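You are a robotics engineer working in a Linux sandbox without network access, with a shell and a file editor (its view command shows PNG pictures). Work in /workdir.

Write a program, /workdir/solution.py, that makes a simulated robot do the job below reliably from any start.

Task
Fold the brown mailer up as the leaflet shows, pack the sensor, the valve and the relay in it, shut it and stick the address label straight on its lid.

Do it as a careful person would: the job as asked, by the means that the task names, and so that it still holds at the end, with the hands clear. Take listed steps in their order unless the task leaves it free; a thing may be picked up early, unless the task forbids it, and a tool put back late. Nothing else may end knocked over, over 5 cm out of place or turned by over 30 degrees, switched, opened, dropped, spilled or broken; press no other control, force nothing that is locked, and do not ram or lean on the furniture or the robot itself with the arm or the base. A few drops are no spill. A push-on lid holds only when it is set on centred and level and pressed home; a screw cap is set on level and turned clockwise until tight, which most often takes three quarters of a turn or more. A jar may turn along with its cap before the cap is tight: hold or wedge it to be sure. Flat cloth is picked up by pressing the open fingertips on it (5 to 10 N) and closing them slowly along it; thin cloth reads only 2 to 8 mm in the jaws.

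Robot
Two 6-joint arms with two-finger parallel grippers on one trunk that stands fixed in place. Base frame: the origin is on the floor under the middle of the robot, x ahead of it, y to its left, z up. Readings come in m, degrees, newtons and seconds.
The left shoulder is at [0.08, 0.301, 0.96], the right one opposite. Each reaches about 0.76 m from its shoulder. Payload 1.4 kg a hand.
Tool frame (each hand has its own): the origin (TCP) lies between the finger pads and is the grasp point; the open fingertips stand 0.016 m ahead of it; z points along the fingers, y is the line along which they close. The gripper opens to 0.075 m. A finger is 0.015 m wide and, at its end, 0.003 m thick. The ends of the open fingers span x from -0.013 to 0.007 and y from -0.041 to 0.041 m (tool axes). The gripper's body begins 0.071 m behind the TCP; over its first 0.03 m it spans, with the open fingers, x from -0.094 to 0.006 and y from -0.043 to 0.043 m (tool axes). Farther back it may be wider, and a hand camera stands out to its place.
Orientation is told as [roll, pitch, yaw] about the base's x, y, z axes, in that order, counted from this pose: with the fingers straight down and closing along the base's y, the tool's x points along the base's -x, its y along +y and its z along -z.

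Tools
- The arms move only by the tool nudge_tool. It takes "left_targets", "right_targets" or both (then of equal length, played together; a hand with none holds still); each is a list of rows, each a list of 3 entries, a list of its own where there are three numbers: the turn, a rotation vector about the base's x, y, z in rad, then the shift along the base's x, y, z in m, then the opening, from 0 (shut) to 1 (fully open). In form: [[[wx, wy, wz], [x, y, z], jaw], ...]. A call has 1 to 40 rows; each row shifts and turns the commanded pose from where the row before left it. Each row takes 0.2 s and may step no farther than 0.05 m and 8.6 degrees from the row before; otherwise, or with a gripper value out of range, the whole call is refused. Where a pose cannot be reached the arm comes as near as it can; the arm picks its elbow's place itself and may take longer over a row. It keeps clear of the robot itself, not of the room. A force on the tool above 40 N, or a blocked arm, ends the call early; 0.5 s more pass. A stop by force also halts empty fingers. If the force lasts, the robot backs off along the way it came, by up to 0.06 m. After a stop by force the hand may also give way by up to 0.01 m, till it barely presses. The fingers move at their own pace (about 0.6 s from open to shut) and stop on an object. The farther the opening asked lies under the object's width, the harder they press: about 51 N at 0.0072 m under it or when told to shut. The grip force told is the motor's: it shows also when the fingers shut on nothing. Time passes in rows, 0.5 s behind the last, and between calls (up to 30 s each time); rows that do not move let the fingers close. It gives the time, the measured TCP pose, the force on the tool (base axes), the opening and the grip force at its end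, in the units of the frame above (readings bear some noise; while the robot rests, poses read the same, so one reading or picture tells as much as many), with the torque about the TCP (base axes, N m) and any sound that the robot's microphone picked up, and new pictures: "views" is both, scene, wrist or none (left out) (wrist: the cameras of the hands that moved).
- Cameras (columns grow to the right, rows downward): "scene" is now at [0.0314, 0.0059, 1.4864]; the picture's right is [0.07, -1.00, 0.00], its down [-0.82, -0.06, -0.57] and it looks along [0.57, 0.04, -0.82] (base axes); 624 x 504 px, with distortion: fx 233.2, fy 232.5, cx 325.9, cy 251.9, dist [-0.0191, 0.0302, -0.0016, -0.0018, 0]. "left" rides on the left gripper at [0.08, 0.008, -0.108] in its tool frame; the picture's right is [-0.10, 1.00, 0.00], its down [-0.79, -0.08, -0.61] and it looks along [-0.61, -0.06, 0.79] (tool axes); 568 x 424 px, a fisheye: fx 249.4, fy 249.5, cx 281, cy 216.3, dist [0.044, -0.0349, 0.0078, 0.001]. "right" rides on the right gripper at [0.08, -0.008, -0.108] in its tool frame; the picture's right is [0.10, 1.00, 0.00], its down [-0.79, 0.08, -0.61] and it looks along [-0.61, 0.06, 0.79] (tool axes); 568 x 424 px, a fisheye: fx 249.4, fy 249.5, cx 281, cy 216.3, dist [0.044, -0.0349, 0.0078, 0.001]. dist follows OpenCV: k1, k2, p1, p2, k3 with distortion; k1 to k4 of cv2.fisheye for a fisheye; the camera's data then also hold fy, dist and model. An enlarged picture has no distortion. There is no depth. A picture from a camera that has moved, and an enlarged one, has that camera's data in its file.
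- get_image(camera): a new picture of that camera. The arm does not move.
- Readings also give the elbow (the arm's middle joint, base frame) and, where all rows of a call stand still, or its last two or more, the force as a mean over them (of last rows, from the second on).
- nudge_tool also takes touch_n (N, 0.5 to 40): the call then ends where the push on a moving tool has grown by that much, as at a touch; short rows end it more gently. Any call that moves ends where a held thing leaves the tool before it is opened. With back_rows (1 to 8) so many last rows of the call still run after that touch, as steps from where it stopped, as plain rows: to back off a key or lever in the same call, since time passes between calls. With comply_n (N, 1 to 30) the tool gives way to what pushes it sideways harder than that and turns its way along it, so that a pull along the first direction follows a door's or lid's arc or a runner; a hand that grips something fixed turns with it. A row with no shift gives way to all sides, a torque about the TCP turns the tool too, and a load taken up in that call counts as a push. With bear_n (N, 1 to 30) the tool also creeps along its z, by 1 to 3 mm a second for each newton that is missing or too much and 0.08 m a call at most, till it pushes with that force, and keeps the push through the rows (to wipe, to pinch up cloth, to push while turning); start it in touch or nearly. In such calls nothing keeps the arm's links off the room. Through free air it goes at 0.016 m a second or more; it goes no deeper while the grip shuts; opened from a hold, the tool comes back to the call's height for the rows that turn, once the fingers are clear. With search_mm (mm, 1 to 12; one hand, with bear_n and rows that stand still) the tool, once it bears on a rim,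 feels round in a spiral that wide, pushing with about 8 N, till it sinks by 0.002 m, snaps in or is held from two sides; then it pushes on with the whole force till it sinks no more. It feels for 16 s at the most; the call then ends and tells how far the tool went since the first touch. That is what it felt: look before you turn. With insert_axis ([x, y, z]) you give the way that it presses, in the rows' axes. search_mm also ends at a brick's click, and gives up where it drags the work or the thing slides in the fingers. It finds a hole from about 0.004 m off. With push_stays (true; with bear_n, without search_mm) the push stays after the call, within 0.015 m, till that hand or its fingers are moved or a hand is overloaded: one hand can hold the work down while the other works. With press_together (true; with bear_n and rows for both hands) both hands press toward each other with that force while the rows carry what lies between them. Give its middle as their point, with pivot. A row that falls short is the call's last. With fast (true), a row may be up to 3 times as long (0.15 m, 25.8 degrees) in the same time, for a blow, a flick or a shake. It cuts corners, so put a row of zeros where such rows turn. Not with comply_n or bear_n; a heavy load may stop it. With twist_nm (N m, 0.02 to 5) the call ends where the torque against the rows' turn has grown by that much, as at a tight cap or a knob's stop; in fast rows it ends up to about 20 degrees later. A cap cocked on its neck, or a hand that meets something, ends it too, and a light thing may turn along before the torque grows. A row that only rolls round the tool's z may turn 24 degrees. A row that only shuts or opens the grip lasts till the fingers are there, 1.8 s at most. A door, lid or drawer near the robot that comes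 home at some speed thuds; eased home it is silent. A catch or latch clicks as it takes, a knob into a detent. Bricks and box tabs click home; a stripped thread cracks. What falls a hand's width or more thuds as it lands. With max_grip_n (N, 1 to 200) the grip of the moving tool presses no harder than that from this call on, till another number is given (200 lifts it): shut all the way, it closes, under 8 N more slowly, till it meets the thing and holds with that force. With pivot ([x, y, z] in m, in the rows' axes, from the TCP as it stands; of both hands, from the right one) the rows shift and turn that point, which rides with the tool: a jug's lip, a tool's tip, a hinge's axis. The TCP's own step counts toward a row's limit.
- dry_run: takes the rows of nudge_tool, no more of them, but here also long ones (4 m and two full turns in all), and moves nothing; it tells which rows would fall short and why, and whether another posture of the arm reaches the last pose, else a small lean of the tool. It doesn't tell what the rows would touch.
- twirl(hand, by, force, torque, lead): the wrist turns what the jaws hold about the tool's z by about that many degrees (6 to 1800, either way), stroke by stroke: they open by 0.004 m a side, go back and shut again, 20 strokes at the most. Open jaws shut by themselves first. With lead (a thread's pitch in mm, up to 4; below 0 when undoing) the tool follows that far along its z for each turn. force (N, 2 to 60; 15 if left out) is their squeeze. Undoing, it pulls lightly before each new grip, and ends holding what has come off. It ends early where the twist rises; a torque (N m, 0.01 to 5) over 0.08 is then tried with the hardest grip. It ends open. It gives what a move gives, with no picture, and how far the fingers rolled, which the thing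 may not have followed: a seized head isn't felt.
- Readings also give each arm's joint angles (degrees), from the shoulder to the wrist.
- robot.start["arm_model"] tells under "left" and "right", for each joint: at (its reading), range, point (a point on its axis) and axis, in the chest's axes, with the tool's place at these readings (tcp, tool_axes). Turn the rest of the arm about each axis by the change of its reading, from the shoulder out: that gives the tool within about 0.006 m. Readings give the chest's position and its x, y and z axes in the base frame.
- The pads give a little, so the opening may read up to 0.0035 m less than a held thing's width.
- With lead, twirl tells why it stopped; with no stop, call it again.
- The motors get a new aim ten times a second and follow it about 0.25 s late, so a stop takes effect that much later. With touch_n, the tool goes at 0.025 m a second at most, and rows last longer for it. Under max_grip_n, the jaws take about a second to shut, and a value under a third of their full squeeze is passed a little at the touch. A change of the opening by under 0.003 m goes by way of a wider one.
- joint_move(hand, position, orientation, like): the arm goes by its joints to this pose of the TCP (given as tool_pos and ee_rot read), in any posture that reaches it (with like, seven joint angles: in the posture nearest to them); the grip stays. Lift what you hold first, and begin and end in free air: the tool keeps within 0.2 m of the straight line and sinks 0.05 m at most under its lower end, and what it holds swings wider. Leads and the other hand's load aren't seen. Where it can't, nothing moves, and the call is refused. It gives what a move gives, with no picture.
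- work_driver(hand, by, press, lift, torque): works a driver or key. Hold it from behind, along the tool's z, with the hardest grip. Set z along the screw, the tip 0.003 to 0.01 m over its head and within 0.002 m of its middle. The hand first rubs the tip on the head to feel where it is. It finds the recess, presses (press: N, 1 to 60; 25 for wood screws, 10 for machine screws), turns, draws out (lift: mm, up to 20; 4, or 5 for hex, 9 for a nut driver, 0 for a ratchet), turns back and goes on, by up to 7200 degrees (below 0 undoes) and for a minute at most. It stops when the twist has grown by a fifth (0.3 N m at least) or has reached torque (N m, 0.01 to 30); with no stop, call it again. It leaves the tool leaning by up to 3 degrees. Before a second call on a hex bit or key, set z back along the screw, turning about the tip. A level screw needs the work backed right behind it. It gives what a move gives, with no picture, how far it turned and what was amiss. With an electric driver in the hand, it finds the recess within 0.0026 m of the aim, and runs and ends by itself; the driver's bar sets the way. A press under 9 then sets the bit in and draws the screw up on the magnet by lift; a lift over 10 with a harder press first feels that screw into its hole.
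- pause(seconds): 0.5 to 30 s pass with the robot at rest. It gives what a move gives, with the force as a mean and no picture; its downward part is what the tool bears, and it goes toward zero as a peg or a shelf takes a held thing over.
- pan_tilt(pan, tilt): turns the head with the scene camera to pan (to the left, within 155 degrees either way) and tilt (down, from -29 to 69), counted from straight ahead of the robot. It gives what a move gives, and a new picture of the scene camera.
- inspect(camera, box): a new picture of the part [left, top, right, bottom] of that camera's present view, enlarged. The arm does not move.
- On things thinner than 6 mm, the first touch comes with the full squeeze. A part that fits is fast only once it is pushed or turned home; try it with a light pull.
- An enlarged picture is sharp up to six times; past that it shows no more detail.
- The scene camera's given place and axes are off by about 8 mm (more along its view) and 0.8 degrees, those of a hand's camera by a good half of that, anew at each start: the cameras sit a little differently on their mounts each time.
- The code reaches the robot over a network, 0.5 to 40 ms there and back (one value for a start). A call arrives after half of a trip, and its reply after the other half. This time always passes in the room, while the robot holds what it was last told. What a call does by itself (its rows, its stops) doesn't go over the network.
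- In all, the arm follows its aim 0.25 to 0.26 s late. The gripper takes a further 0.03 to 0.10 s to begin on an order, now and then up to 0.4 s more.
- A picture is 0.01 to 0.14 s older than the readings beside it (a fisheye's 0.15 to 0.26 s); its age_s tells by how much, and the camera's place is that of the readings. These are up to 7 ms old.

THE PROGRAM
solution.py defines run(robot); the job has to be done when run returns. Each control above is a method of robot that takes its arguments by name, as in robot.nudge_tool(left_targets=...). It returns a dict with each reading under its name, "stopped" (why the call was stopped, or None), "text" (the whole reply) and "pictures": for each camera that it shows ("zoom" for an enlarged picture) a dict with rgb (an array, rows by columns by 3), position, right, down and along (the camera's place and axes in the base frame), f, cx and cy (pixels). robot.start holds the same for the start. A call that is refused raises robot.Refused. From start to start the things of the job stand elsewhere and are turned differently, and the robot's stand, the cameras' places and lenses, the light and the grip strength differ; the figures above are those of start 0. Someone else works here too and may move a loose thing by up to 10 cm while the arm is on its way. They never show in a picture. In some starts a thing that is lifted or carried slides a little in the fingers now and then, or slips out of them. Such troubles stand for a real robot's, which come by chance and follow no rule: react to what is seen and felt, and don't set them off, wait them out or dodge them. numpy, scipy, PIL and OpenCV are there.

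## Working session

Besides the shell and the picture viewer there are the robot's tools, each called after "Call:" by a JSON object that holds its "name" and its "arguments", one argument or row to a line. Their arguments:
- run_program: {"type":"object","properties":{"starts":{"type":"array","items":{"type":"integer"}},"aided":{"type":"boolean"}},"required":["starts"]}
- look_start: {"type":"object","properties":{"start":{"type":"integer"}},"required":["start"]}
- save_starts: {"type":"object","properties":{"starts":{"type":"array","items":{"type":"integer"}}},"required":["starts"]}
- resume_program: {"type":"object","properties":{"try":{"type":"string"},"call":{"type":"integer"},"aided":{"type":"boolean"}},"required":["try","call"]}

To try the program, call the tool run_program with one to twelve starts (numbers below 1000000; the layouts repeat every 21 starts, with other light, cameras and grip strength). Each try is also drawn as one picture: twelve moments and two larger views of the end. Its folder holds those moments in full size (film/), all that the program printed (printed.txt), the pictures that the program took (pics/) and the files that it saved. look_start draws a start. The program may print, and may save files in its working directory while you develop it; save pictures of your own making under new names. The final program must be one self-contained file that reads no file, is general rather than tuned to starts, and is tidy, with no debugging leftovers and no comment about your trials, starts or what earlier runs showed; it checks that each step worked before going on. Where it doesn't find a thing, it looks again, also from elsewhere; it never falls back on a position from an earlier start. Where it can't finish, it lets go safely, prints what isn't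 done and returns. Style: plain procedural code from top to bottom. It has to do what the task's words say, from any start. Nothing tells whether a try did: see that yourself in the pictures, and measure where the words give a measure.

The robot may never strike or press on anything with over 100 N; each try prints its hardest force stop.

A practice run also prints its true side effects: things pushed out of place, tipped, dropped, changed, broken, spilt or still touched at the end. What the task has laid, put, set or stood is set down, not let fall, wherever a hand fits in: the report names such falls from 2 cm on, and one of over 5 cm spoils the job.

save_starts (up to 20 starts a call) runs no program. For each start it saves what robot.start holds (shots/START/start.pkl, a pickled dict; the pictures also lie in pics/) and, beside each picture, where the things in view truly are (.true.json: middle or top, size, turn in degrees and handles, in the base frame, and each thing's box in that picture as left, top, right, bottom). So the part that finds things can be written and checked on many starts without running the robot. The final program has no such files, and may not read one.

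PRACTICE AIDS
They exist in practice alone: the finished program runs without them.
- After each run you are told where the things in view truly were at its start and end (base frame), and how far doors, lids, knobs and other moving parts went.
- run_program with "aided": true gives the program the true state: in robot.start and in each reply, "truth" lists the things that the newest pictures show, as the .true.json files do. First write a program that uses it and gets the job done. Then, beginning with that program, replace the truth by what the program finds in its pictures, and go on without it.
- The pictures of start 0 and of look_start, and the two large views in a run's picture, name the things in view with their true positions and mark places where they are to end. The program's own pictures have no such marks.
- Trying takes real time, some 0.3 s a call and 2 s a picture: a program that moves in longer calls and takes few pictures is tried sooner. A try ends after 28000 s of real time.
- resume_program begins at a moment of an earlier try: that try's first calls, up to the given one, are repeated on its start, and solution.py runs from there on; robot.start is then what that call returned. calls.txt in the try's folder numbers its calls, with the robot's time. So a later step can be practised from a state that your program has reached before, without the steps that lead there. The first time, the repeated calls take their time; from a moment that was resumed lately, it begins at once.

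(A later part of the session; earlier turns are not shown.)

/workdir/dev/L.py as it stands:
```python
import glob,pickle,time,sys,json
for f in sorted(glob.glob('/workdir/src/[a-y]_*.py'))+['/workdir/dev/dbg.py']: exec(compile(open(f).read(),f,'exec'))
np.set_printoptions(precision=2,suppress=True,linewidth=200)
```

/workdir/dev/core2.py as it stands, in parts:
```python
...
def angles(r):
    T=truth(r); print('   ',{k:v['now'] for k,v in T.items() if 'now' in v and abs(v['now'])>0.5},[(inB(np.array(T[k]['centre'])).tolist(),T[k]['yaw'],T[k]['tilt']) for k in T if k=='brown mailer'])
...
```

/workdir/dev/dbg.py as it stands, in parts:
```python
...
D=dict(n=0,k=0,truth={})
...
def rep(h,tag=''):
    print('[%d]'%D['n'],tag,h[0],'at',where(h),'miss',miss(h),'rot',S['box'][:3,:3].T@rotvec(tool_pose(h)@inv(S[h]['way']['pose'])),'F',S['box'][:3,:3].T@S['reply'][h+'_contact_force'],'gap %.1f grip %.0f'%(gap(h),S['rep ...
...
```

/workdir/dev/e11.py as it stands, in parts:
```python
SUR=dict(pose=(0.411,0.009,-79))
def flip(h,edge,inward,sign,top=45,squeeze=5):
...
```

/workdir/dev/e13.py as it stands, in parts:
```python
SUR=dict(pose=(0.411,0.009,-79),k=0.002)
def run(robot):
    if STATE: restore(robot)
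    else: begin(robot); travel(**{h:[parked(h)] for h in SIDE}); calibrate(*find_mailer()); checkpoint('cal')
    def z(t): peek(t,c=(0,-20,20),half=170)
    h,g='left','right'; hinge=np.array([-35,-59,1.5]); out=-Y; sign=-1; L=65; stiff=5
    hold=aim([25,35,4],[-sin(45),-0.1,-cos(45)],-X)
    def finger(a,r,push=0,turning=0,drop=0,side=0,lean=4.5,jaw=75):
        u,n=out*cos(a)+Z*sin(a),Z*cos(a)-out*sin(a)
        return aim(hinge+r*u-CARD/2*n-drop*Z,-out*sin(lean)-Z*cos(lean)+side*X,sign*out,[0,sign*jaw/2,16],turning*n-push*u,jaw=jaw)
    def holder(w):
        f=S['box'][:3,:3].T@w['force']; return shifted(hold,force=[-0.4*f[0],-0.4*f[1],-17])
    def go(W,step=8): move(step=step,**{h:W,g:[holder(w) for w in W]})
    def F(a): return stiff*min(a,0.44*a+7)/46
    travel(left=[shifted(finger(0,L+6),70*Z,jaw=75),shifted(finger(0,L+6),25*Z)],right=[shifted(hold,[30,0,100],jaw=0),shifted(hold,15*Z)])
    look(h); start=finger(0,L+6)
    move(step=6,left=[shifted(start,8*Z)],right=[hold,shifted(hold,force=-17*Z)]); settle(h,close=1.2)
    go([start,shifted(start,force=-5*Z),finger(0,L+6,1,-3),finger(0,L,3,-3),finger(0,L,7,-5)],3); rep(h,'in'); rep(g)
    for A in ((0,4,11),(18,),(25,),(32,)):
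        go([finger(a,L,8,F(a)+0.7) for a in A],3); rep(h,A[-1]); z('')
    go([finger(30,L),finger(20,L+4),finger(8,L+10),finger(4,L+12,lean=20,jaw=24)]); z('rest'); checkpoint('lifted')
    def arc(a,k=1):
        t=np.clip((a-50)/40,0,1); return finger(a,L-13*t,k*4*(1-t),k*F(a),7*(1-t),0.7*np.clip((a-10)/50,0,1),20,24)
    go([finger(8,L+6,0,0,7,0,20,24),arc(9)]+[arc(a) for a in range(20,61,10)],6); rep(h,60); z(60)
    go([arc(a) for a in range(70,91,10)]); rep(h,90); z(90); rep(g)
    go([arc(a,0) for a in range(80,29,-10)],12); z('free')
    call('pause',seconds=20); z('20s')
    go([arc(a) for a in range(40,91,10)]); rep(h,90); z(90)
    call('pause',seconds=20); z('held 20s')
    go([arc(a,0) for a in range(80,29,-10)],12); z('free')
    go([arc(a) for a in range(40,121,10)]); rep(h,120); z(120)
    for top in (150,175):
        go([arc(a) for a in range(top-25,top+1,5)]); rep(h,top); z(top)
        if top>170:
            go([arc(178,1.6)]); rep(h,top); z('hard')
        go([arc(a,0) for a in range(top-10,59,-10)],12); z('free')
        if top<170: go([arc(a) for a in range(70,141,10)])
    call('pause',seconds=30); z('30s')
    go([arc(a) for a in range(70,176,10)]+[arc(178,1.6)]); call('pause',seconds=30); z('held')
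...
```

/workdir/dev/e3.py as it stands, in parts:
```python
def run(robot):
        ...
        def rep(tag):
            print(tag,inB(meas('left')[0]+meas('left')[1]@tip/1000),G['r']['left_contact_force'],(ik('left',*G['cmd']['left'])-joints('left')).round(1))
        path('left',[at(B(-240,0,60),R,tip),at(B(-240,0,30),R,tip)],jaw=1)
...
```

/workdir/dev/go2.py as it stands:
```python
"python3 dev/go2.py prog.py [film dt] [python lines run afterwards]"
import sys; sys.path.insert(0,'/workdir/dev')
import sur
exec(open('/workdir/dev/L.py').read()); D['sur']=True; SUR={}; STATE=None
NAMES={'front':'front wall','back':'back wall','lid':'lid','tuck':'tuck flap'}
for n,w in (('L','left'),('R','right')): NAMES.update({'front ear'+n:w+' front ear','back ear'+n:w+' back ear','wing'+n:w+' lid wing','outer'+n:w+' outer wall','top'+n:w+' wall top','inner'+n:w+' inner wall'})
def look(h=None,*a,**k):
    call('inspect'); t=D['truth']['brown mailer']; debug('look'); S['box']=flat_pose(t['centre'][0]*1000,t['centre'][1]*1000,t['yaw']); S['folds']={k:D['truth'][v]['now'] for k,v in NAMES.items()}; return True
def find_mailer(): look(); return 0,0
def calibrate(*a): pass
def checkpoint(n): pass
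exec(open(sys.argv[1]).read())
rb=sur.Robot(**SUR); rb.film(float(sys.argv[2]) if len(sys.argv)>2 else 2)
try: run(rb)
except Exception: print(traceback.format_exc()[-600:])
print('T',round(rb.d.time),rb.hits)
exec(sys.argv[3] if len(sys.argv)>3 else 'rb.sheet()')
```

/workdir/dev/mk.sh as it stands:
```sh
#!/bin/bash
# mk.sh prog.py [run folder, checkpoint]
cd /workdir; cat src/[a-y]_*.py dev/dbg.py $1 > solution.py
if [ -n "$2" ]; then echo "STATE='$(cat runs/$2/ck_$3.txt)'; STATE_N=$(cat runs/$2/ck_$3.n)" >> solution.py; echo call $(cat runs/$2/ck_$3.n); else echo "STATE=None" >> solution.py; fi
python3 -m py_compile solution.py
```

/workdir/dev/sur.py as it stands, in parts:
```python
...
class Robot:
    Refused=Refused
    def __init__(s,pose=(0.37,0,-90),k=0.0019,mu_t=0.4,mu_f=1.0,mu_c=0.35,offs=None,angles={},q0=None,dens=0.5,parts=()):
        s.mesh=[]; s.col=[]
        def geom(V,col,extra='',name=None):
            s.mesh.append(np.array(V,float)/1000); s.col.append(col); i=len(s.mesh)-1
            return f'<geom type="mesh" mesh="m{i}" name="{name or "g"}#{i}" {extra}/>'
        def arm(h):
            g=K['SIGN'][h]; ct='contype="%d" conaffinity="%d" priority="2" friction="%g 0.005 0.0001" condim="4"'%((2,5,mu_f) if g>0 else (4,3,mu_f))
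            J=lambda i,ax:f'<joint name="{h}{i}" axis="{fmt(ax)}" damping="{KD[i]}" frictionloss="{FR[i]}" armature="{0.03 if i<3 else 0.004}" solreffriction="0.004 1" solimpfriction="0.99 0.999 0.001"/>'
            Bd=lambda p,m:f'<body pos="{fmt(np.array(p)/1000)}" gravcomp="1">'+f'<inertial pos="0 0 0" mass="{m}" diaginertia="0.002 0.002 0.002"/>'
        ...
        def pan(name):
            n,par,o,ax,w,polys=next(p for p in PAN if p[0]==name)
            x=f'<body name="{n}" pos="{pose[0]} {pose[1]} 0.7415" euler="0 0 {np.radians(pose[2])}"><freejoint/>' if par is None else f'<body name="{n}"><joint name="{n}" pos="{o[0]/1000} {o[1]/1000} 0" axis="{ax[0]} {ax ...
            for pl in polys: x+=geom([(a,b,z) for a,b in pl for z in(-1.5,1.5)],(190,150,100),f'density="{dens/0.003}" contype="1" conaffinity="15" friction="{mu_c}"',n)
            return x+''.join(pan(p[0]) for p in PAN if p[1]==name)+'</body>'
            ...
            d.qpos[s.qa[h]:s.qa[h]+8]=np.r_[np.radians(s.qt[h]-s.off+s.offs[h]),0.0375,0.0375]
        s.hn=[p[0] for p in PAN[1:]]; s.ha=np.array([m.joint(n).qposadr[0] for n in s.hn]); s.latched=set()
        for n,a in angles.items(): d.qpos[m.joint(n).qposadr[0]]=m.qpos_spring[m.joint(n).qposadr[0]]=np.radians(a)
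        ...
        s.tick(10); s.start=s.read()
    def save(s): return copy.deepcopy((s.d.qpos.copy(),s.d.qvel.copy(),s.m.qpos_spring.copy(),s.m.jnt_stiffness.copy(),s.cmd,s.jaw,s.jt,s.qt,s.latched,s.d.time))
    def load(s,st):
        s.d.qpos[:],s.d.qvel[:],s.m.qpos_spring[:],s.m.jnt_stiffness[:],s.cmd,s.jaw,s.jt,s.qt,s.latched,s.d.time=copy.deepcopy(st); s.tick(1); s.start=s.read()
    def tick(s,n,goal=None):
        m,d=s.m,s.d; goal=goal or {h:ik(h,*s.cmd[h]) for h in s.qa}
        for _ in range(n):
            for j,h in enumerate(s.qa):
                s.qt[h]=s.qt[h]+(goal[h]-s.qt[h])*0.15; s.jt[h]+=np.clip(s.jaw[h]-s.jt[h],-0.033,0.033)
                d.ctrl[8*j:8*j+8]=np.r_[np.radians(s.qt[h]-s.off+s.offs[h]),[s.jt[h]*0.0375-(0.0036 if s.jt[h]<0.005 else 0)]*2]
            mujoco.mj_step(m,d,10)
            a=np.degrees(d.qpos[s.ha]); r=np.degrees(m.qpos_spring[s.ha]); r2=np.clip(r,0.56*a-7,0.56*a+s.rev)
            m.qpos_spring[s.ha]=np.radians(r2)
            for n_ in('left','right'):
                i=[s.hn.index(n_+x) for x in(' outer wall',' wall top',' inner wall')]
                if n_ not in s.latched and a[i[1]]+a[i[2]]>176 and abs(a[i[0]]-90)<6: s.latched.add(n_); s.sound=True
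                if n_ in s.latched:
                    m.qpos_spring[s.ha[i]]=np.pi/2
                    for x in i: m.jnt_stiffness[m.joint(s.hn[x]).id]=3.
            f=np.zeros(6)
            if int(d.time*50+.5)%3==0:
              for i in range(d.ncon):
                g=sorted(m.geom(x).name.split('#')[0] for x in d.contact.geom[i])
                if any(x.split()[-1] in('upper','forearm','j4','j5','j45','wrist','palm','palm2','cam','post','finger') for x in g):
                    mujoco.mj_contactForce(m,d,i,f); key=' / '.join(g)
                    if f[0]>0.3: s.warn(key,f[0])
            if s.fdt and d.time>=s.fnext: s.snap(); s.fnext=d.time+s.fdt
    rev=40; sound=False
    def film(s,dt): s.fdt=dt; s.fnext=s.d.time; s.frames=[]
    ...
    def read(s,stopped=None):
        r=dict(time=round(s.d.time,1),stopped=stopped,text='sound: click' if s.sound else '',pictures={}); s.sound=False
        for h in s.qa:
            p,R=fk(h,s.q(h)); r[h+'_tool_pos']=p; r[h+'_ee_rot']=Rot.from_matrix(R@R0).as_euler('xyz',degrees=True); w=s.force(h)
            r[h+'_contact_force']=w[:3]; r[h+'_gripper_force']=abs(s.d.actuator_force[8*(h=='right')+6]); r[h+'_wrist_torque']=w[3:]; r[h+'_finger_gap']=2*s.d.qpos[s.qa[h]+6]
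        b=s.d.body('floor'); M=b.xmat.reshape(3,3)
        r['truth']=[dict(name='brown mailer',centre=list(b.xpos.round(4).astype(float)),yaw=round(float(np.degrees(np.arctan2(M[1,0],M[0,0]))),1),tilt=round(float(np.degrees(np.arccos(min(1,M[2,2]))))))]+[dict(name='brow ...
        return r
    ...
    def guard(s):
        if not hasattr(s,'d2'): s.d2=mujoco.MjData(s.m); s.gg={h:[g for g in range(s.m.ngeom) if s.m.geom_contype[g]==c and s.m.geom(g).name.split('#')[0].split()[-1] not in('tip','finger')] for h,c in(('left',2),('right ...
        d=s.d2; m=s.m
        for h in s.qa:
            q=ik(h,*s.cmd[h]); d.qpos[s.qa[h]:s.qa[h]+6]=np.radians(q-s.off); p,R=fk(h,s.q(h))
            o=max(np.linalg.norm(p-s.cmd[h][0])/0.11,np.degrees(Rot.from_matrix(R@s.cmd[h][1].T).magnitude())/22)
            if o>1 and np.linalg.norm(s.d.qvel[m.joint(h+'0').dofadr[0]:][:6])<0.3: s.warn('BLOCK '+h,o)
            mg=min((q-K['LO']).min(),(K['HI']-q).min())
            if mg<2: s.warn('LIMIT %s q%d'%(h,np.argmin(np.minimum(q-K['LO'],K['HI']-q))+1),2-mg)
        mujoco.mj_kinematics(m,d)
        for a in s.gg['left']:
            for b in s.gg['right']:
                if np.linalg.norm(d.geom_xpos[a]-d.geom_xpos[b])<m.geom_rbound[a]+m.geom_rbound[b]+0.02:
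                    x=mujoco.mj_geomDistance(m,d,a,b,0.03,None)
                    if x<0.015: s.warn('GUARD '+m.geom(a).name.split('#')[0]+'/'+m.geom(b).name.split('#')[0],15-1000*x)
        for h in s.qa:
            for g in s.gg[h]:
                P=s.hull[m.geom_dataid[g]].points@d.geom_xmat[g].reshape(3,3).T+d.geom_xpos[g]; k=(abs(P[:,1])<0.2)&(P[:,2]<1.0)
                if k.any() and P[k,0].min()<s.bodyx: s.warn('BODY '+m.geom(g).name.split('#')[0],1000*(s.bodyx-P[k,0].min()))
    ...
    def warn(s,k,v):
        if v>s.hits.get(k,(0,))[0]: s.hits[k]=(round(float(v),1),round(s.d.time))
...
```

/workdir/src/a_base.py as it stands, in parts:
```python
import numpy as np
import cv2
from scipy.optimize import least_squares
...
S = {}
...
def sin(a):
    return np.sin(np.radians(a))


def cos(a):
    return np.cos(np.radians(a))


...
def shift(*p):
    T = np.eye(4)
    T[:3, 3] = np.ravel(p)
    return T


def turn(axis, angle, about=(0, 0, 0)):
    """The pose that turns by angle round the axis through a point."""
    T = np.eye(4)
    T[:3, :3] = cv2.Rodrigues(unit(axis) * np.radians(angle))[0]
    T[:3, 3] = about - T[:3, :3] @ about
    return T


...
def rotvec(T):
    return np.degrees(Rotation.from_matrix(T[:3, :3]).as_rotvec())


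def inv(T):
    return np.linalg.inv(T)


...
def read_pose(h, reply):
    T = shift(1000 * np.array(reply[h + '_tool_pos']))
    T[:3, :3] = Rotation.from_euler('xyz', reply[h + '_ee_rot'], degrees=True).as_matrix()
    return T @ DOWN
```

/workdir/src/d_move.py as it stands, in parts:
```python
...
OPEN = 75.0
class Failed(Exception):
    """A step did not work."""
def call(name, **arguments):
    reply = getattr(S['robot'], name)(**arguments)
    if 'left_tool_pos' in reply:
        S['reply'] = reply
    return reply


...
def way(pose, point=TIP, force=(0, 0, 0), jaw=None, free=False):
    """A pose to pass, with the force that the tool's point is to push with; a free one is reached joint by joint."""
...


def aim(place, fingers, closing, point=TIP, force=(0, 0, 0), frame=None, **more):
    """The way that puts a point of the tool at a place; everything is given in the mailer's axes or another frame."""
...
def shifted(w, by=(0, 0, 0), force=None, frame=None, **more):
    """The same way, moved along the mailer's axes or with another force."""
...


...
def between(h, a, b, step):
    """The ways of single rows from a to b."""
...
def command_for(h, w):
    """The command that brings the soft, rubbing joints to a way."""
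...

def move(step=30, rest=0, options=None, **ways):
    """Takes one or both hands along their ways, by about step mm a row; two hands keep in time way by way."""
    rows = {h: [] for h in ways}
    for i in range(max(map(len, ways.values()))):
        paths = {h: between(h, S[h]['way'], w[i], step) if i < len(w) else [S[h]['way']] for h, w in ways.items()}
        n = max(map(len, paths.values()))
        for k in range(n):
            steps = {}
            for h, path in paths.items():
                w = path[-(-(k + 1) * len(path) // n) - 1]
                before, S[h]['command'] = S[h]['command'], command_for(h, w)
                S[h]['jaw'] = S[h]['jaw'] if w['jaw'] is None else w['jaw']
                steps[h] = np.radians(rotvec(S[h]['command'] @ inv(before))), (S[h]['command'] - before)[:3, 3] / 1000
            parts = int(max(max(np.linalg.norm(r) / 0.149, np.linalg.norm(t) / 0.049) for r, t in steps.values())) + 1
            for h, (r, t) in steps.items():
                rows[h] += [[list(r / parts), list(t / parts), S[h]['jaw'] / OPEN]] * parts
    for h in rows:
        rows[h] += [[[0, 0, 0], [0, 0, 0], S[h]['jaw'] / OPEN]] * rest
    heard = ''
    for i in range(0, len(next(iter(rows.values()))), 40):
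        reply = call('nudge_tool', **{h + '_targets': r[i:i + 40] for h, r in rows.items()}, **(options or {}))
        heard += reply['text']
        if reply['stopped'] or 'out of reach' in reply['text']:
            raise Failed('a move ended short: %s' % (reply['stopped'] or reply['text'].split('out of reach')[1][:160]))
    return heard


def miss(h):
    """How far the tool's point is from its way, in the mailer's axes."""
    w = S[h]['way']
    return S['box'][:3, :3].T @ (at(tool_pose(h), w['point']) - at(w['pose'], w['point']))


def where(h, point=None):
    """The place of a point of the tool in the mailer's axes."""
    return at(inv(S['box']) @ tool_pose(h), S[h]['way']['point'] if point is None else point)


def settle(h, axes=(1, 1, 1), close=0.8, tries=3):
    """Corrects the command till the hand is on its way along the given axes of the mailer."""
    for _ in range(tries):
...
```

```bash
cd /workdir && python3 - <<'E'
s=open('dev/sur.py').read()
# near-constant moment: stiffness softens as the crease is folded
s=s.replace("m.qpos_spring[s.ha]=np.radians(r2)","m.qpos_spring[s.ha]=np.radians(r2); s.amax=np.maximum(s.amax,abs(a)); m.jnt_stiffness[s.hj]=s.k0*np.minimum(1,(12.5+s.hard*(s.amax-12.5))/(0.44*s.amax+7))")
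s=s.replace("s.latched=set()","s.latched=set(); s.hj=np.array([m.joint(n).id for n in s.hn]); s.k0=m.jnt_stiffness[s.hj].copy(); s.amax=np.array([max(12.5,(angles.get(n,0)+7)/0.56) for n in s.hn])")
s=s.replace("rev=40; sound=False","rev=40; sound=False; hard=0.08").replace("k=0.0019,mu_t=0.4","k=0.007,mu_t=0.47").replace('damping="{k*w*0.03}"','damping="{k*w*0.01}"')
s=s.replace("s.m.jnt_stiffness.copy(),s.cmd","s.amax,s.cmd").replace("s.m.jnt_stiffness[:],s.cmd","s.amax,s.cmd")
s=s.replace("if x<0.015: s.warn('GUARD","if x<0.008 and x!=0: s.warn('GUARD").replace(",15-1000*x)",",8-1000*x)")
open('dev/sur.py','w').write(s)
s=open('dev/e13.py').read()
s=s.replace(",k=0.002)",")").replace("[-35,-59,1.5]","[-25,-59,1.5]").replace("hold=aim([25,35,4],[-sin(45),-0.1,-cos(45)],-X)","H=[aim([5,-20,4],[-sin(50),0,-cos(50)],-X)]; hold=H[0]")
s=s.replace("shifted(hold,force=[-0.4*f[0],-0.4*f[1],-17])","shifted(H[-1],force=[-0.7*f[0],-0.7*f[1],-17])").replace("drop=0,side=0,","drop=0,side=0.4,")
s=s.replace("[0,sign*jaw/2,16],turning","[5,sign*jaw/2,16],turning").replace("def F(a): return stiff*min(a,0.44*a+7)/46","def F(a): return np.interp(a,[0,12,90,180],[0,3.5,5,6])")
s=s.replace("z('rest'); checkpoint('lifted')","z('rest'); checkpoint('lifted')\n    if D['truth']['front wall']['now']<4: return")
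s=s.replace("0.7*np.clip((a-10)/50,0,1)","0.4+0.3*np.clip((a-10)/50,0,1)").replace("finger(8,L+6,0,0,7,0,20,24)","finger(8,L+6,0,0,7,0.4,20,24)")
s=s.replace("    go([arc(a) for a in range(40,121,10)])","    H.append(shifted(hold,[15,50,0])); move(step=10,right=[hold,shifted(hold,15*Z),shifted(H[1],15*Z),H[1],holder(arc(0,0))]); hold=H[1]\n    go([arc(a) for a in range(40,121,10)])")
open('dev/e13.py','w').write(s)
E
dev/mk.sh dev/e13.py 026_start1 cal; python3 dev/go2.py dev/e13.py 2.5 "rb.sheet(views=((90,10),(0,30)),n=6,W=300,H=250,sc=650)" | cut -c1-300 | grep -v ' l at'
```

```text
call 29
[2] look |  box[411.   9. 742.] y-79 t0
[4] look |  box[0. 0. 2.] y-0 t0
[6]  r at [  5.52 -21.4    3.65] miss [ 0.52 -1.4  -0.35] rot [-0.43 -0.37 -0.09] F [ 3.88  0.83 22.98] gap -2.4 grip 34
[8]  | front=10 box[-0.  0.  1.] y-0 t0
[10]  |  box[-0.  0.  1.] y-0 t0
[12]  |  box[-0.  0.  1.] y-0 t0
[14]  |  box[-0.  0.  1.] y-0 t0
[16] rest |  box[-0.  0.  1.] y-0 t0
T 19 {'BODY left j4': (4.4, 19)}
```

```bash
cd /workdir && sed -i "s/^SUR=dict(pose=(0.411,0.009,-79))/SUR=dict(pose=(0.411,0.009,-79),angles={'front wall':6})/" dev/e13.py; dev/mk.sh dev/e13.py 026_start1 cal; python3 dev/go2.py dev/e13.py 2.5 "rb.sheet(views=((90,10),(0,30)),n=6,W=300,H=250,sc=650)" | cut -c1-300 | grep -v ' l at' | tail -22
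```

```text
call 29
[14]  | front=37 box[-0.  1.  1.] y-0 t0
[16] rest | front=12 box[-0.  1.  1.] y-0 t0
[18] 60 | front=58 box[-1.  1.  1.] y-0 t0
[20] 90 | front=82 box[-1.  2.  1.] y-0 t0
[20]  r at [  3.65 -23.56   3.69] miss [-1.35 -3.56 -0.31] rot [-0.93 -0.14  0.18] F [ 2.78 -0.16 22.26] gap -2.4 grip 34
[22] free | front=38 box[-1.  2.  1.] y-0 t0
[24] 20s | front=38 box[-1.  2.  1.] y-0 t0
[26] 90 | front=80 box[-1.  2.  1.] y-0 t0
[28] held 20s | front=78 box[-1.  2.  1.] y-1 t0
[30] free | front=38 box[-1.  3.  1.] y-1 t0
[33] 120 | front=106 box[-1.  3.  1.] y-1 t0
[35] 150 | front=138 Lfrontear=-1 Rfrontear=-1 box[-1.  3.  1.] y-1 t0
[37] free | front=70 box[-1.  4.  1.] y-1 t0
[40] 175 | front=157 Lfrontear=-14 Rfrontear=-14 box[-1.  4.  1.] y-1 t0
[42] hard | front=161 Lfrontear=-18 Rfrontear=-18 box[-1.  5.  1.] y-1 t0
[44] free | front=80 box[-0.  5.  1.] y-1 t0
[46] 30s | front=80 box[-0.  5.  1.] y-1 t0
[49] held | front=162 Lfrontear=-19 Rfrontear=-19 box[0. 5. 1.] y-1 t0
[51] free | front=80 box[0. 6. 1.] y-1 t0
[53] 30s | front=80 box[0. 6. 1.] y-1 t0
[56] look | front=84 box[0. 6. 2.] y-1 t0
T 82 {'BODY left j4': (4.4, 19)}
```

Call:
{"name": "resume_program", "arguments": {
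  "try": "026_start1",
  "call": 29,
  "aided": true
}}

```text
start 1: the program ran to its end; ended at 68 s after 17 calls; force stops 0; side effects: parcel is still touched; picture: runs/033_start1/film.png
truly, at the start (base frame, m): brown mailer middle [0.411, 0.009, 0.741], turned -79.0 degrees; sensor middle [0.532, 0.277, 0.748], turned 169.0 degrees; brown mailer inside top [0.415, 0.01, 0.743], turned -79.0 degrees; valve middle [0.412, 0.402, 0.749], turned -170.0 degrees; relay middle [0.496, 0.401, 0.75], turned -95.0 degrees; address label middle [0.513, -0.358, 0.815], turned -112.0 degrees; brown mailer left inner wall middle [0.375, 0.203, 0.741], turned to 0.0 degrees (shut 90.0, open 0.0); brown mailer left wall top middle [0.381, 0.168, 0.741], turned to 0.0 degrees (shut 90.0, open 0.0); brown mailer left outer wall middle [0.388, 0.133, 0.741], turned to -0.0 degrees (shut 90.0, open 0.0); brown mailer left front ear middle [0.301, 0.107, 0.741], turned to -0.0 degrees (shut 90.0, open 0.0); brown mailer left back ear middle [0.478, 0.14, 0.741], turned to 0.0 degrees (shut 90.0, open 0.0); label feeder middle [0.548, -0.372, 0.777], turned -112.0 degrees; brown mailer left lid wing middle [0.57, 0.147, 0.741], turned to 0.0 degrees (shut 90.0, open 0.0); brown mailer front wall middle [0.321, -0.008, 0.741], turned to 0.0 degrees (shut 90.0, open 0.0); brown mailer right inner wall middle [0.447, -0.185, 0.741], turned to 0.0 degrees (shut 90.0, open 0.0); brown mailer back wall middle [0.501, 0.026, 0.741], turned to -0.0 degrees (shut 90.0, open 0.0)
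truly, at the end (base frame, m): brown mailer middle [0.411, 0.009, 0.741], turned -79.0 degrees; sensor middle [0.532, 0.277, 0.748], turned 169.0 degrees; brown mailer inside top [0.415, 0.01, 0.743], turned -79.0 degrees; valve middle [0.412, 0.402, 0.749], turned -170.0 degrees; relay middle [0.496, 0.401, 0.75], turned -95.0 degrees; brown mailer front wall middle [0.321, -0.008, 0.741], turned to 0.0 degrees (shut 90.0, open 0.0); brown mailer left front ear middle [0.301, 0.107, 0.742], turned to 0.0 degrees (shut 90.0, open 0.0); brown mailer right outer wall middle [0.434, -0.115, 0.741], turned to 0.0 degrees (shut 90.0, open 0.0); brown mailer back wall middle [0.501, 0.026, 0.741], turned to 0.0 degrees (shut 90.0, open 0.0); brown mailer right front ear middle [0.343, -0.122, 0.742], turned to 0.0 degrees (shut 90.0, open 0.0); brown mailer right back ear middle [0.521, -0.089, 0.741], turned to 0.0 degrees (shut 90.0, open 0.0); brown mailer right wall top middle [0.44, -0.15, 0.742], turned to -0.0 degrees (shut 90.0, open 0.0); brown mailer left outer wall middle [0.388, 0.133, 0.741], turned to 0.0 degrees (shut 90.0, open 0.0); brown mailer left back ear middle [0.478, 0.14, 0.741], turned to 0.0 degrees (shut 90.0, open 0.0); brown mailer right inner wall middle [0.447, -0.185, 0.742], turned to -0.0 degrees (shut 90.0, open 0.0); brown mailer left wall top middle [0.381, 0.168, 0.742], turned to -0.0 degrees (shut 90.0, open 0.0)
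truly, parts that move: brown mailer left inner wall turns from 90 (shut) to 0 (open) degrees: 0 at the start, 0 to 0 on the way, 0 at the end; brown mailer left wall top turns from 90 (shut) to 0 (open) degrees: 0 at the start, 0 to 0 on the way, -0 at the end; brown mailer left outer wall turns from 90 (shut) to 0 (open) degrees: -0 at the start, -0 to -0 on the way, 0 at the end; brown mailer left front ear turns from 90 (shut) to 0 (open) degrees: -0 at the start, -0 to -0 on the way, 0 at the end; brown mailer left back ear turns from 90 (shut) to 0 (open) degrees: 0 at the start, 0 to 0 on the way, 0 at the end; brown mailer left lid wing turns from 90 (shut) to 0 (open) degrees: 0 at the start, 0 to 0 on the way, 0 at the end; brown mailer front wall turns from 90 (shut) to 0 (open) degrees: 0 at the start, 0 to 9.7 on the way, 0 at the end; brown mailer right inner wall turns from 90 (shut) to 0 (open) degrees: 0 at the start, 0 to 0 on the way, -0 at the end
[32] look left [ 1.3 -1.3  0.1  0.3  0.4  0.4 -0.3 -0.4  0.3] 0.97 |  box[-8. -7.  1.] y1 t0
[36] in l at [ -27.5 -119.7    0.5] miss [-2.5  4.3  0.5] rot [0.7 0.2 0.4] F [-2.8 -9.2  5. ] gap 75.0 grip 0
[36]  r at [  5.4 -17.9  -1.3] miss [ 1.8  0.8 -5.3] rot [-0.2 -1.7 -0.2] F [ 1.2  2.5 19.1] gap 0.2 grip 40
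[37] 11 l at [ -26.5 -117.8   12.7] miss [-1.5  5.3  0.2] rot [ 0.9 -0.1  0.3] F [-0.4 -9.  -2.7] gap 75.0 grip 0
[38]  | front=10 box[-9. -6.  1.] y1 t0
[39] 18 l at [ -4.1 -62.   45.7] miss [20.9 59.3 25.6] rot [10.7 -5.1  3.1] F [-0.4  0.6  0.5] gap 75.0 grip 0
[40]  |  box[-9. -6.  1.] y1 t0
[41] 25 l at [ -3.9 -56.8  47.9] miss [21.1 61.7 20.2] rot [11.9 -5.2  3. ] F [ 0.  -0.3 -1.2] gap 75.0 grip 0
[42]  |  box[-9. -6.  1.] y1 t0
[43] 32 l at [ -6.9 -53.9  51. ] miss [18.1 61.  16.3] rot [11.9 -4.3  2.8] F [ 0.1  0.6 -1.5] gap 75.0 grip 0
[44]  |  box[-9. -6.  1.] y1 t0
[46] rest |  box[-9. -6.  1.] y1 t0
CHECKPOINT lifted call 46 t 68.0
```

```bash
cd /workdir && head -18 runs/033_start1/printed.txt | cut -c1-130
```

```text
[32] look left [ 1.3 -1.3  0.1  0.3  0.4  0.4 -0.3 -0.4  0.3] 0.97 |  box[-8. -7.  1.] y1 t0
[36] in l at [ -27.5 -119.7    0.5] miss [-2.5  4.3  0.5] rot [0.7 0.2 0.4] F [-2.8 -9.2  5. ] gap 75.0 grip 0
[36]  r at [  5.4 -17.9  -1.3] miss [ 1.8  0.8 -5.3] rot [-0.2 -1.7 -0.2] F [ 1.2  2.5 19.1] gap 0.2 grip 40
[37] 11 l at [ -26.5 -117.8   12.7] miss [-1.5  5.3  0.2] rot [ 0.9 -0.1  0.3] F [-0.4 -9.  -2.7] gap 75.0 grip 0
[38]  | front=10 box[-9. -6.  1.] y1 t0
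[39] 18 l at [ -4.1 -62.   45.7] miss [20.9 59.3 25.6] rot [10.7 -5.1  3.1] F [-0.4  0.6  0.5] gap 75.0 grip 0
[40]  |  box[-9. -6.  1.] y1 t0
[41] 25 l at [ -3.9 -56.8  47.9] miss [21.1 61.7 20.2] rot [11.9 -5.2  3. ] F [ 0.  -0.3 -1.2] gap 75.0 grip 0
[42]  |  box[-9. -6.  1.] y1 t0
[43] 32 l at [ -6.9 -53.9  51. ] miss [18.1 61.  16.3] rot [11.9 -4.3  2.8] F [ 0.1  0.6 -1.5] gap 75.0 grip 0
[44]  |  box[-9. -6.  1.] y1 t0
[46] rest |  box[-9. -6.  1.] y1 t0
CHECKPOINT lifted call 46 t 68.0
```

```bash
cd /workdir && python3 - <<'E'
s=open('dev/e13.py').read()
a=s.index("    for A in ((0,4,11)"); b=s.index("z('rest')")
s=s[:a]+"    go([finger(0,L,8,-1),finger(8,L,8,2.5),finger(20,L,8,4.5),finger(34,L,8,5),finger(36,L,6,4),finger(30,L),finger(20,L+4),finger(8,L+10),finger(4,L+12,lean=20,jaw=24)],18); "+s[b:]
open('dev/e13.py','w').write(s)
E
dev/mk.sh dev/e13.py 026_start1 cal
```

```text
call 29
```

Call:
{"name": "resume_program", "arguments": {
  "try": "026_start1",
  "call": 29,
  "aided": true
}}

```text
start 1: the program ran to its end; ended at 64 s after 10 calls; force stops 0; side effects: parcel is still touched; picture: runs/034_start1/film.png
truly, at the start (base frame, m): brown mailer middle [0.411, 0.009, 0.741], turned -79.0 degrees; sensor middle [0.532, 0.277, 0.748], turned 169.0 degrees; brown mailer inside top [0.415, 0.01, 0.743], turned -79.0 degrees; valve middle [0.412, 0.402, 0.749], turned -170.0 degrees; relay middle [0.496, 0.401, 0.75], turned -95.0 degrees; address label middle [0.513, -0.358, 0.815], turned -112.0 degrees; brown mailer left inner wall middle [0.375, 0.203, 0.741], turned to 0.0 degrees (shut 90.0, open 0.0); brown mailer left wall top middle [0.381, 0.168, 0.741], turned to 0.0 degrees (shut 90.0, open 0.0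); brown mailer left outer wall middle [0.388, 0.133, 0.741], turned to -0.0 degrees (shut 90.0, open 0.0); brown mailer left front ear middle [0.301, 0.107, 0.741], turned to -0.0 degrees (shut 90.0, open 0.0); brown mailer left back ear middle [0.478, 0.14, 0.741], turned to 0.0 degrees (shut 90.0, open 0.0); label feeder middle [0.548, -0.372, 0.777], turned -112.0 degrees; brown mailer left lid wing middle [0.57, 0.147, 0.741], turned to 0.0 degrees (shut 90.0, open 0.0); brown mailer front wall middle [0.321, -0.008, 0.741], turned to 0.0 degrees (shut 90.0, open 0.0); brown mailer right inner wall middle [0.447, -0.185, 0.741], turned to 0.0 degrees (shut 90.0, open 0.0); brown mailer back wall middle [0.501, 0.026, 0.741], turned to -0.0 degrees (shut 90.0, open 0.0)
truly, at the end (base frame, m): brown mailer middle [0.411, 0.009, 0.741], turned -79.0 degrees; sensor middle [0.532, 0.277, 0.748], turned 169.0 degrees; brown mailer inside top [0.415, 0.01, 0.743], turned -79.0 degrees; valve middle [0.412, 0.402, 0.749], turned -170.0 degrees; relay middle [0.496, 0.401, 0.75], turned -95.0 degrees; brown mailer front wall middle [0.321, -0.008, 0.742], turned to 1.1 degrees (shut 90.0, open 0.0); brown mailer left front ear middle [0.301, 0.107, 0.742], turned to 0.0 degrees (shut 90.0, open 0.0); brown mailer right outer wall middle [0.434, -0.115, 0.741], turned to 0.0 degrees (shut 90.0, open 0.0); brown mailer back wall middle [0.501, 0.026, 0.741], turned to 0.0 degrees (shut 90.0, open 0.0); brown mailer right front ear middle [0.343, -0.122, 0.742], turned to 0.0 degrees (shut 90.0, open 0.0); brown mailer right wall top middle [0.44, -0.15, 0.742], turned to -0.0 degrees (shut 90.0, open 0.0); brown mailer right back ear middle [0.521, -0.089, 0.741],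 turned to 0.0 degrees (shut 90.0, open 0.0); brown mailer left outer wall middle [0.388, 0.133, 0.741], turned to 0.0 degrees (shut 90.0, open 0.0); brown mailer left back ear middle [0.478, 0.14, 0.742], turned to 0.0 degrees (shut 90.0, open 0.0); brown mailer right inner wall middle [0.447, -0.185, 0.742], turned to -0.0 degrees (shut 90.0, open 0.0); brown mailer left wall top middle [0.381, 0.168, 0.742], turned to -0.0 degrees (shut 90.0, open 0.0)
truly, parts that move: brown mailer left inner wall turns from 90 (shut) to 0 (open) degrees: 0 at the start, 0 to 0 on the way, 0 at the end; brown mailer left wall top turns from 90 (shut) to 0 (open) degrees: 0 at the start, 0 to 0 on the way, -0 at the end; brown mailer left outer wall turns from 90 (shut) to 0 (open) degrees: -0 at the start, -0 to -0 on the way, 0 at the end; brown mailer left front ear turns from 90 (shut) to 0 (open) degrees: -0 at the start, -0 to -0 on the way, 0 at the end; brown mailer left back ear turns from 90 (shut) to 0 (open) degrees: 0 at the start, 0 to 0 on the way, 0 at the end; brown mailer left lid wing turns from 90 (shut) to 0 (open) degrees: 0 at the start, 0 to 0 on the way, 0 at the end; brown mailer front wall turns from 90 (shut) to 0 (open) degrees: 0 at the start, 0 to 1.1 on the way, 1.1 at the end; brown mailer right inner wall turns from 90 (shut) to 0 (open) degrees: 0 at the start, 0 to 0 on the way, -0 at the end
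[32] look left [ 1.4 -1.4  0.1  0.3  0.4  0.3 -0.3 -0.3  0.3] 0.96 |  box[-8. -7.  1.] y1 t0
[37] in l at [ -27.2 -119.4    0.6] miss [-2.2  4.6  0.6] rot [0.8 0.  0.1] F [-3.6 -7.3  5.6] gap 75.0 grip 0
[37]  r at [  5.2 -18.7  -1. ] miss [ 1.7 -0.1 -5. ] rot [-0.3 -1.5 -0.1] F [ 2.4  2.4 18.9] gap 0.2 grip 40
[39] rest | front=1 box[-10.  -6.   1.] y1 t0
CHECKPOINT lifted call 39 t 63.6
```

```bash
cd /workdir && head -12 runs/034_start1/printed.txt | cut -c1-130
```

```text
[32] look left [ 1.4 -1.4  0.1  0.3  0.4  0.3 -0.3 -0.3  0.3] 0.96 |  box[-8. -7.  1.] y1 t0
[37] in l at [ -27.2 -119.4    0.6] miss [-2.2  4.6  0.6] rot [0.8 0.  0.1] F [-3.6 -7.3  5.6] gap 75.0 grip 0
[37]  r at [  5.2 -18.7  -1. ] miss [ 1.7 -0.1 -5. ] rot [-0.3 -1.5 -0.1] F [ 2.4  2.4 18.9] gap 0.2 grip 40
[39] rest | front=1 box[-10.  -6.   1.] y1 t0
CHECKPOINT lifted call 39 t 63.6
```

```bash
cd /workdir && python3 - <<'E'
s=open('dev/e13.py').read()
a=s.index("    go([start,shifted(start,force=-5*Z)"); b=s.index("; checkpoint('lifted')")
s=s[:a]+"""    for top in (17,26,36):
        go([start,shifted(start,force=-5*Z),finger(0,L+6,1,-3),finger(0,L,3,-3),finger(0,L,10,-5)],4); rep(h,'in')
        go([finger(0,L,11,-1),finger(8,L,11,3),finger(top,L,11,5.5)],12); rep(h,top)
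        go([finger(top,L),finger(top,L+10),finger(6,L+10)],12); z('rest')
        if D['truth']['front wall']['now']>6: break
    go([finger(4,L+12,lean=20,jaw=24)])"""+s[b:]
s=s.replace("side=0.4,lean=4.5","side=0.25,lean=4.5").replace("[5,-20,4]","[10,-15,4]").replace("[0,3.5,5,6]","[0,4.5,5.5,6.5]")
open('dev/e13.py','w').write(s)
E
dev/mk.sh dev/e13.py 026_start1 cal;  python3 dev/go2.py dev/e13.py 2.5 "pass" | cut -c1-300 | tail -1
```

```text
call 29
T 79 {'BLOCK right': (1.0, 11)}
```

Call:
{"name": "resume_program", "arguments": {
  "try": "026_start1",
  "call": 29,
  "aided": true
}}

```text
start 1: the program crashed; ended at 80 s after 20 calls; force stops 0; side effects: parcel is still touched; parcel front is still touched; picture: runs/035_start1/film.png
truly, at the start (base frame, m): brown mailer middle [0.411, 0.009, 0.741], turned -79.0 degrees; sensor middle [0.532, 0.277, 0.748], turned 169.0 degrees; brown mailer inside top [0.415, 0.01, 0.743], turned -79.0 degrees; valve middle [0.412, 0.402, 0.749], turned -170.0 degrees; relay middle [0.496, 0.401, 0.75], turned -95.0 degrees; address label middle [0.513, -0.358, 0.815], turned -112.0 degrees; brown mailer left inner wall middle [0.375, 0.203, 0.741], turned to 0.0 degrees (shut 90.0, open 0.0); brown mailer left wall top middle [0.381, 0.168, 0.741], turned to 0.0 degrees (shut 90.0, open 0.0); brown mailer left outer wall middle [0.388, 0.133, 0.741], turned to -0.0 degrees (shut 90.0, open 0.0); brown mailer left front ear middle [0.301, 0.107, 0.741], turned to -0.0 degrees (shut 90.0, open 0.0); brown mailer left back ear middle [0.478, 0.14, 0.741], turned to 0.0 degrees (shut 90.0, open 0.0); label feeder middle [0.548, -0.372, 0.777], turned -112.0 degrees; brown mailer left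 lid wing middle [0.57, 0.147, 0.741], turned to 0.0 degrees (shut 90.0, open 0.0); brown mailer front wall middle [0.321, -0.008, 0.741], turned to 0.0 degrees (shut 90.0, open 0.0); brown mailer right inner wall middle [0.447, -0.185, 0.741], turned to 0.0 degrees (shut 90.0, open 0.0); brown mailer back wall middle [0.501, 0.026, 0.741], turned to -0.0 degrees (shut 90.0, open 0.0)
truly, at the end (base frame, m): brown mailer middle [0.411, 0.009, 0.741], turned -80.0 degrees; sensor middle [0.532, 0.277, 0.748], turned 169.0 degrees; brown mailer inside top [0.415, 0.01, 0.743], turned -80.0 degrees; valve middle [0.412, 0.402, 0.749], turned -170.0 degrees; relay middle [0.496, 0.401, 0.75], turned -95.0 degrees; brown mailer front wall middle [0.322, -0.007, 0.748], turned to 12.0 degrees (shut 90.0, open 0.0); brown mailer left front ear middle [0.302, 0.108, 0.748], turned to 0.0 degrees (shut 90.0, open 0.0); brown mailer right outer wall middle [0.434, -0.114, 0.742], turned to 0.0 degrees (shut 90.0, open 0.0); brown mailer back wall middle [0.501, 0.026, 0.742], turned to 0.0 degrees (shut 90.0, open 0.0); brown mailer right front ear middle [0.344, -0.121, 0.748], turned to 0.0 degrees (shut 90.0, open 0.0); brown mailer right back ear middle [0.521, -0.089, 0.742], turned to 0.0 degrees (shut 90.0, open 0.0); brown mailer right wall top middle [0.44, -0.15, 0.742], turned to -0.0 degrees (shut 90.0, open 0.0); brown mailer left outer wall middle [0.388, 0.133, 0.742], turned to 0.1 degrees (shut 90.0, open 0.0); brown mailer right inner wall middle [0.447, -0.184, 0.742], turned to -0.0 degrees (shut 90.0, open 0.0); brown mailer left back ear middle [0.479, 0.14, 0.742], turned to 0.0 degrees (shut 90.0, open 0.0); brown mailer left wall top middle [0.382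, 0.169, 0.742], turned to -0.0 degrees (shut 90.0, open 0.0)
truly, parts that move: brown mailer left inner wall turns from 90 (shut) to 0 (open) degrees: 0 at the start, 0 to 0 on the way, 0 at the end; brown mailer left wall top turns from 90 (shut) to 0 (open) degrees: 0 at the start, 0 to 0 on the way, -0 at the end; brown mailer left outer wall turns from 90 (shut) to 0 (open) degrees: -0 at the start, -0 to 0.1 on the way, 0.1 at the end; brown mailer left front ear turns from 90 (shut) to 0 (open) degrees: -0 at the start, -0 to -0 on the way, 0 at the end; brown mailer left back ear turns from 90 (shut) to 0 (open) degrees: 0 at the start, 0 to 0 on the way, 0 at the end; brown mailer left lid wing turns from 90 (shut) to 0 (open) degrees: 0 at the start, 0 to 0 on the way, 0 at the end; brown mailer front wall turns from 90 (shut) to 0 (open) degrees: 0 at the start, 0 to 45.3 on the way, 12 at the end; brown mailer right inner wall turns from 90 (shut) to 0 (open) degrees: 0 at the start, 0 to 0 on the way, -0 at the end
[32] look left [ 1.1 -1.2  0.   0.3  0.3  0.2 -0.3 -0.3  0.2] 0.95 |  box[-8. -7.  1.] y1 t0
[37] in l at [ -25.7 -119.4    0.5] miss [-0.7  4.6  0.5] rot [ 0.6 -0.2 -0. ] F [ -3.  -10.5   5.4] gap 75.0 grip 0
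[38] 17 l at [ -25.2 -116.2   18.2] miss [-0.2  5.4 -0.9] rot [ 0.8 -0.4  0.1] F [ -2.2 -10.6  -3.3] gap 75.0 grip 0
[40] rest |  box[-9. -6.  1.] y0 t0
[41] in l at [ -27.4 -119.3    0.3] miss [-2.4  4.7  0.3] rot [ 0.5  0.  -0. ] F [ -2.7 -10.6   6. ] gap 75.0 grip 0
[42] 26 l at [ -27.2 -114.2   24. ] miss [-2.2  3.9 -4.7] rot [0.4 0.2 0.1] F [ -1.6 -10.9  -2.7] gap 75.0 grip 0
[44] rest | front=5 box[-9. -6.  1.] y0 t0
[45] in l at [ -26.5 -118.9    0.6] miss [-1.5  5.1  0.6] rot [ 0.5  0.3 -0.2] F [ -3.7 -10.8   6.3] gap 75.0 grip 0
[46] 36 l at [-26.2 -99.6  42.2] miss [-1.2 12.9  3.7] rot [ 1.9 -0.5 -0.3] F [-2.3 -9.6  2.1] gap 75.0 grip 0
[48] rest | front=22 box[-9. -6.  1.] y0 t0
  ! 49 ['stopped in row 4 (left hand): the held thing left the tool; the commanded pose is now the measured one']
Traceback (most recent call last):
  File "solution.py", line 784, in run
    go([finger(4,L+12,lean=20,jaw=24)]); checkpoint('lifted')
    ~~^^^^^^^^^^^^^^^^^^^^^^^^^^^^^^^^^
  File "solution.py", line 774, in go
    def go(W,step=8): move(step=step,**{h:W,g:[holder(w) for w in W]})
                      ~~~~^^^^^^^^^^^^^^^^^^^^^^^^^^^^^^^^^^^^^^^^^^^^
  File "solution.py", line 502, in move
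    raise Failed('a move ended short: %s' % (reply['stopped'] or reply['text'].split('out of reach')[1][:160]))
<run_path>.Failed: a move ended short: stopped in row 4 (left hand): the held thing left the tool; the commanded pose is now the measured one
```

```bash
cd /workdir && head -20 runs/035_start1/printed.txt | cut -c1-130
```

```text
[32] look left [ 1.1 -1.2  0.   0.3  0.3  0.2 -0.3 -0.3  0.2] 0.95 |  box[-8. -7.  1.] y1 t0
[37] in l at [ -25.7 -119.4    0.5] miss [-0.7  4.6  0.5] rot [ 0.6 -0.2 -0. ] F [ -3.  -10.5   5.4] gap 75.0 grip 0
[38] 17 l at [ -25.2 -116.2   18.2] miss [-0.2  5.4 -0.9] rot [ 0.8 -0.4  0.1] F [ -2.2 -10.6  -3.3] gap 75.0 grip 0
[40] rest |  box[-9. -6.  1.] y0 t0
[41] in l at [ -27.4 -119.3    0.3] miss [-2.4  4.7  0.3] rot [ 0.5  0.  -0. ] F [ -2.7 -10.6   6. ] gap 75.0 grip 0
[42] 26 l at [ -27.2 -114.2   24. ] miss [-2.2  3.9 -4.7] rot [0.4 0.2 0.1] F [ -1.6 -10.9  -2.7] gap 75.0 grip 0
[44] rest | front=5 box[-9. -6.  1.] y0 t0
[45] in l at [ -26.5 -118.9    0.6] miss [-1.5  5.1  0.6] rot [ 0.5  0.3 -0.2] F [ -3.7 -10.8   6.3] gap 75.0 grip 0
[46] 36 l at [-26.2 -99.6  42.2] miss [-1.2 12.9  3.7] rot [ 1.9 -0.5 -0.3] F [-2.3 -9.6  2.1] gap 75.0 grip 0
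[48] rest | front=22 box[-9. -6.  1.] y0 t0
  ! 49 ['stopped in row 4 (left hand): the held thing left the tool; the commanded pose is now the measured one']
Traceback (most recent call last):
  File "solution.py", line 784, in run
    go([finger(4,L+12,lean=20,jaw=24)]); checkpoint('lifted')
    ~~^^^^^^^^^^^^^^^^^^^^^^^^^^^^^^^^^
  File "solution.py", line 774, in go
```

```bash
cd /workdir && python3 - <<'E'
import pickle,numpy as np
f=open('runs/035_start1/log.pkl','rb')
while 1:
    try: n,r=pickle.load(f)
    except EOFError: break
    if 'left_tool_pos' in r: last=r
print(last['stopped']); print(last['right_contact_force'],last['left_contact_force'],last['left_finger_gap'],list(last.keys()))
s=open('src/d_move.py').read()
a=s.index("def move("); b=s.index("def miss(")
s=s[:a]+'''def move(step=30, rest=0, options=None, **ways):
    """Takes one or both hands along their ways, by about step mm a row; two hands keep in time way by way."""
    goals = []
    for i in range(max(map(len, ways.values()))):
        paths = {h: between(h, S[h]['way'], w[i], step) if i < len(w) else [S[h]['way']] for h, w in ways.items()}
        n = max(map(len, paths.values()))
        for k in range(n):
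            goals.append({})
            for h, path in paths.items():
                w = path[-(-(k + 1) * len(path) // n) - 1]
                S[h]['jaw'] = S[h]['jaw'] if w['jaw'] is None else w['jaw']
                goals[-1][h] = command_for(h, w), S[h]['jaw']
    return play(goals + goals[-1:] * rest, options or {})


def play(goals, options):
    """Sends the hands through commanded poses and openings, and returns all that the robot said."""
    said = ''
    while goals:
        rows, reached = {h: [] for h in goals[0]}, []
        command = {h: S[h]['command'] for h in rows}
        for i, goal in enumerate(goals):
            steps = {h: np.r_[(T - command[h])[:3, 3], rotvec(T @ inv(command[h]))] for h, (T, _) in goal.items()}
            parts = int(max(max(np.linalg.norm(v[:3]) / 49, np.linalg.norm(v[3:]) / 8.5) for v in steps.values())) + 1
            if len(reached) + parts > 40:
                break
            for _ in range(parts):
                for h, v in steps.items():
                    rows[h].append([list(np.radians(v[3:] / parts)), list(v[:3] / parts / 1000), goal[h][1] / OPEN])
                    command[h] = shift(v[:3] / parts) @ turn(v[3:], np.linalg.norm(v[3:]) / parts, command[h][:3, 3]) @ command[h]
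                reached.append((i, dict(command)))
        reply = call('nudge_tool', **{h + '_targets': r for h, r in rows.items()}, **options)
        said += reply['text']
        cut = re.search(r'(?:stopped in|as the arm can:) row (\\d+)', reply['text'])
        done, command = reached[int(cut[1]) - 1 if cut else -1]
        for h in rows:
            S[h]['command'] = read_pose(h, reply) if reply['stopped'] else command[h]
        if reply['stopped'] and 'held thing left' not in reply['stopped'] or 'out of reach' in reply['text']:
            raise Failed('a move ended short: ' + (reply['stopped'] or re.search('out of reach.*', reply['text'])[0]))
        goals = goals[done + 1:]
    return said


'''+s[b:]
open('src/d_move.py','w').write(s)
s=open('src/a_base.py').read().replace("import numpy as np\n","import re\n\nimport numpy as np\n",1); open('src/a_base.py','w').write(s)
s=open('dev/e13.py').read()
s=s.replace("go([finger(4,L+12,lean=20,jaw=24)]); checkpoint('lifted')","checkpoint('lifted'); go([finger(4,L+14),finger(4,L+14,lean=20,jaw=60)])").replace("0,1),20,24)","0,1),20,60-36*t)").replace("0.4,20,24),arc(9)]+[arc(a) for a in range(20,61,10)]","0.4,20,60),arc(18,0.3)]+[arc(a) for a in range(30,61,10)]")
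s=s.replace("for top in (17,26,36)","for top in (24,36,36)").replace("finger(top,L,11,5.5)","finger(top,L,11,5)")
open('dev/e13.py','w').write(s)
E
dev/mk.sh dev/e13.py 026_start1 cal;  python3 dev/go2.py dev/e13.py 2.5 "pass" | cut -c1-300 | tail -3
```

```text
stopped in row 4 (left hand): the held thing left the tool; the commanded pose is now the measured one
[0.3, 0.1, 2.9] [-0.5, 0.6, 1.0] 0.0242 ['stopped', 'text', 'time', 'left_tool_pos', 'left_ee_rot', 'left_contact_force', 'left_wrist_torque', 'left_finger_gap', 'left_gripper_force', 'left_joint angles', 'left_elbow', 'right_tool_pos', 'right_ee_rot', 'right_contact_force', 'right_wrist_torque', 'right_finger_gap', 'right_gripper_force', 'right_joint angles', 'right_elbow', "left joints allow a turn about the tool's z of", "right joints allow a turn about the tool's z of", 'chest position', 'chest axes', 'head pan, tilt', 'stopped in row 4 (left hand)', 'truth', 'pictures']
call 29
[47] 30s | front=85 box[-0.  6.  1.] y-1 t0
[50] look | front=85 box[-0.  6.  2.] y-1 t0
T 76 {'BLOCK right': (1.0, 12)}
```

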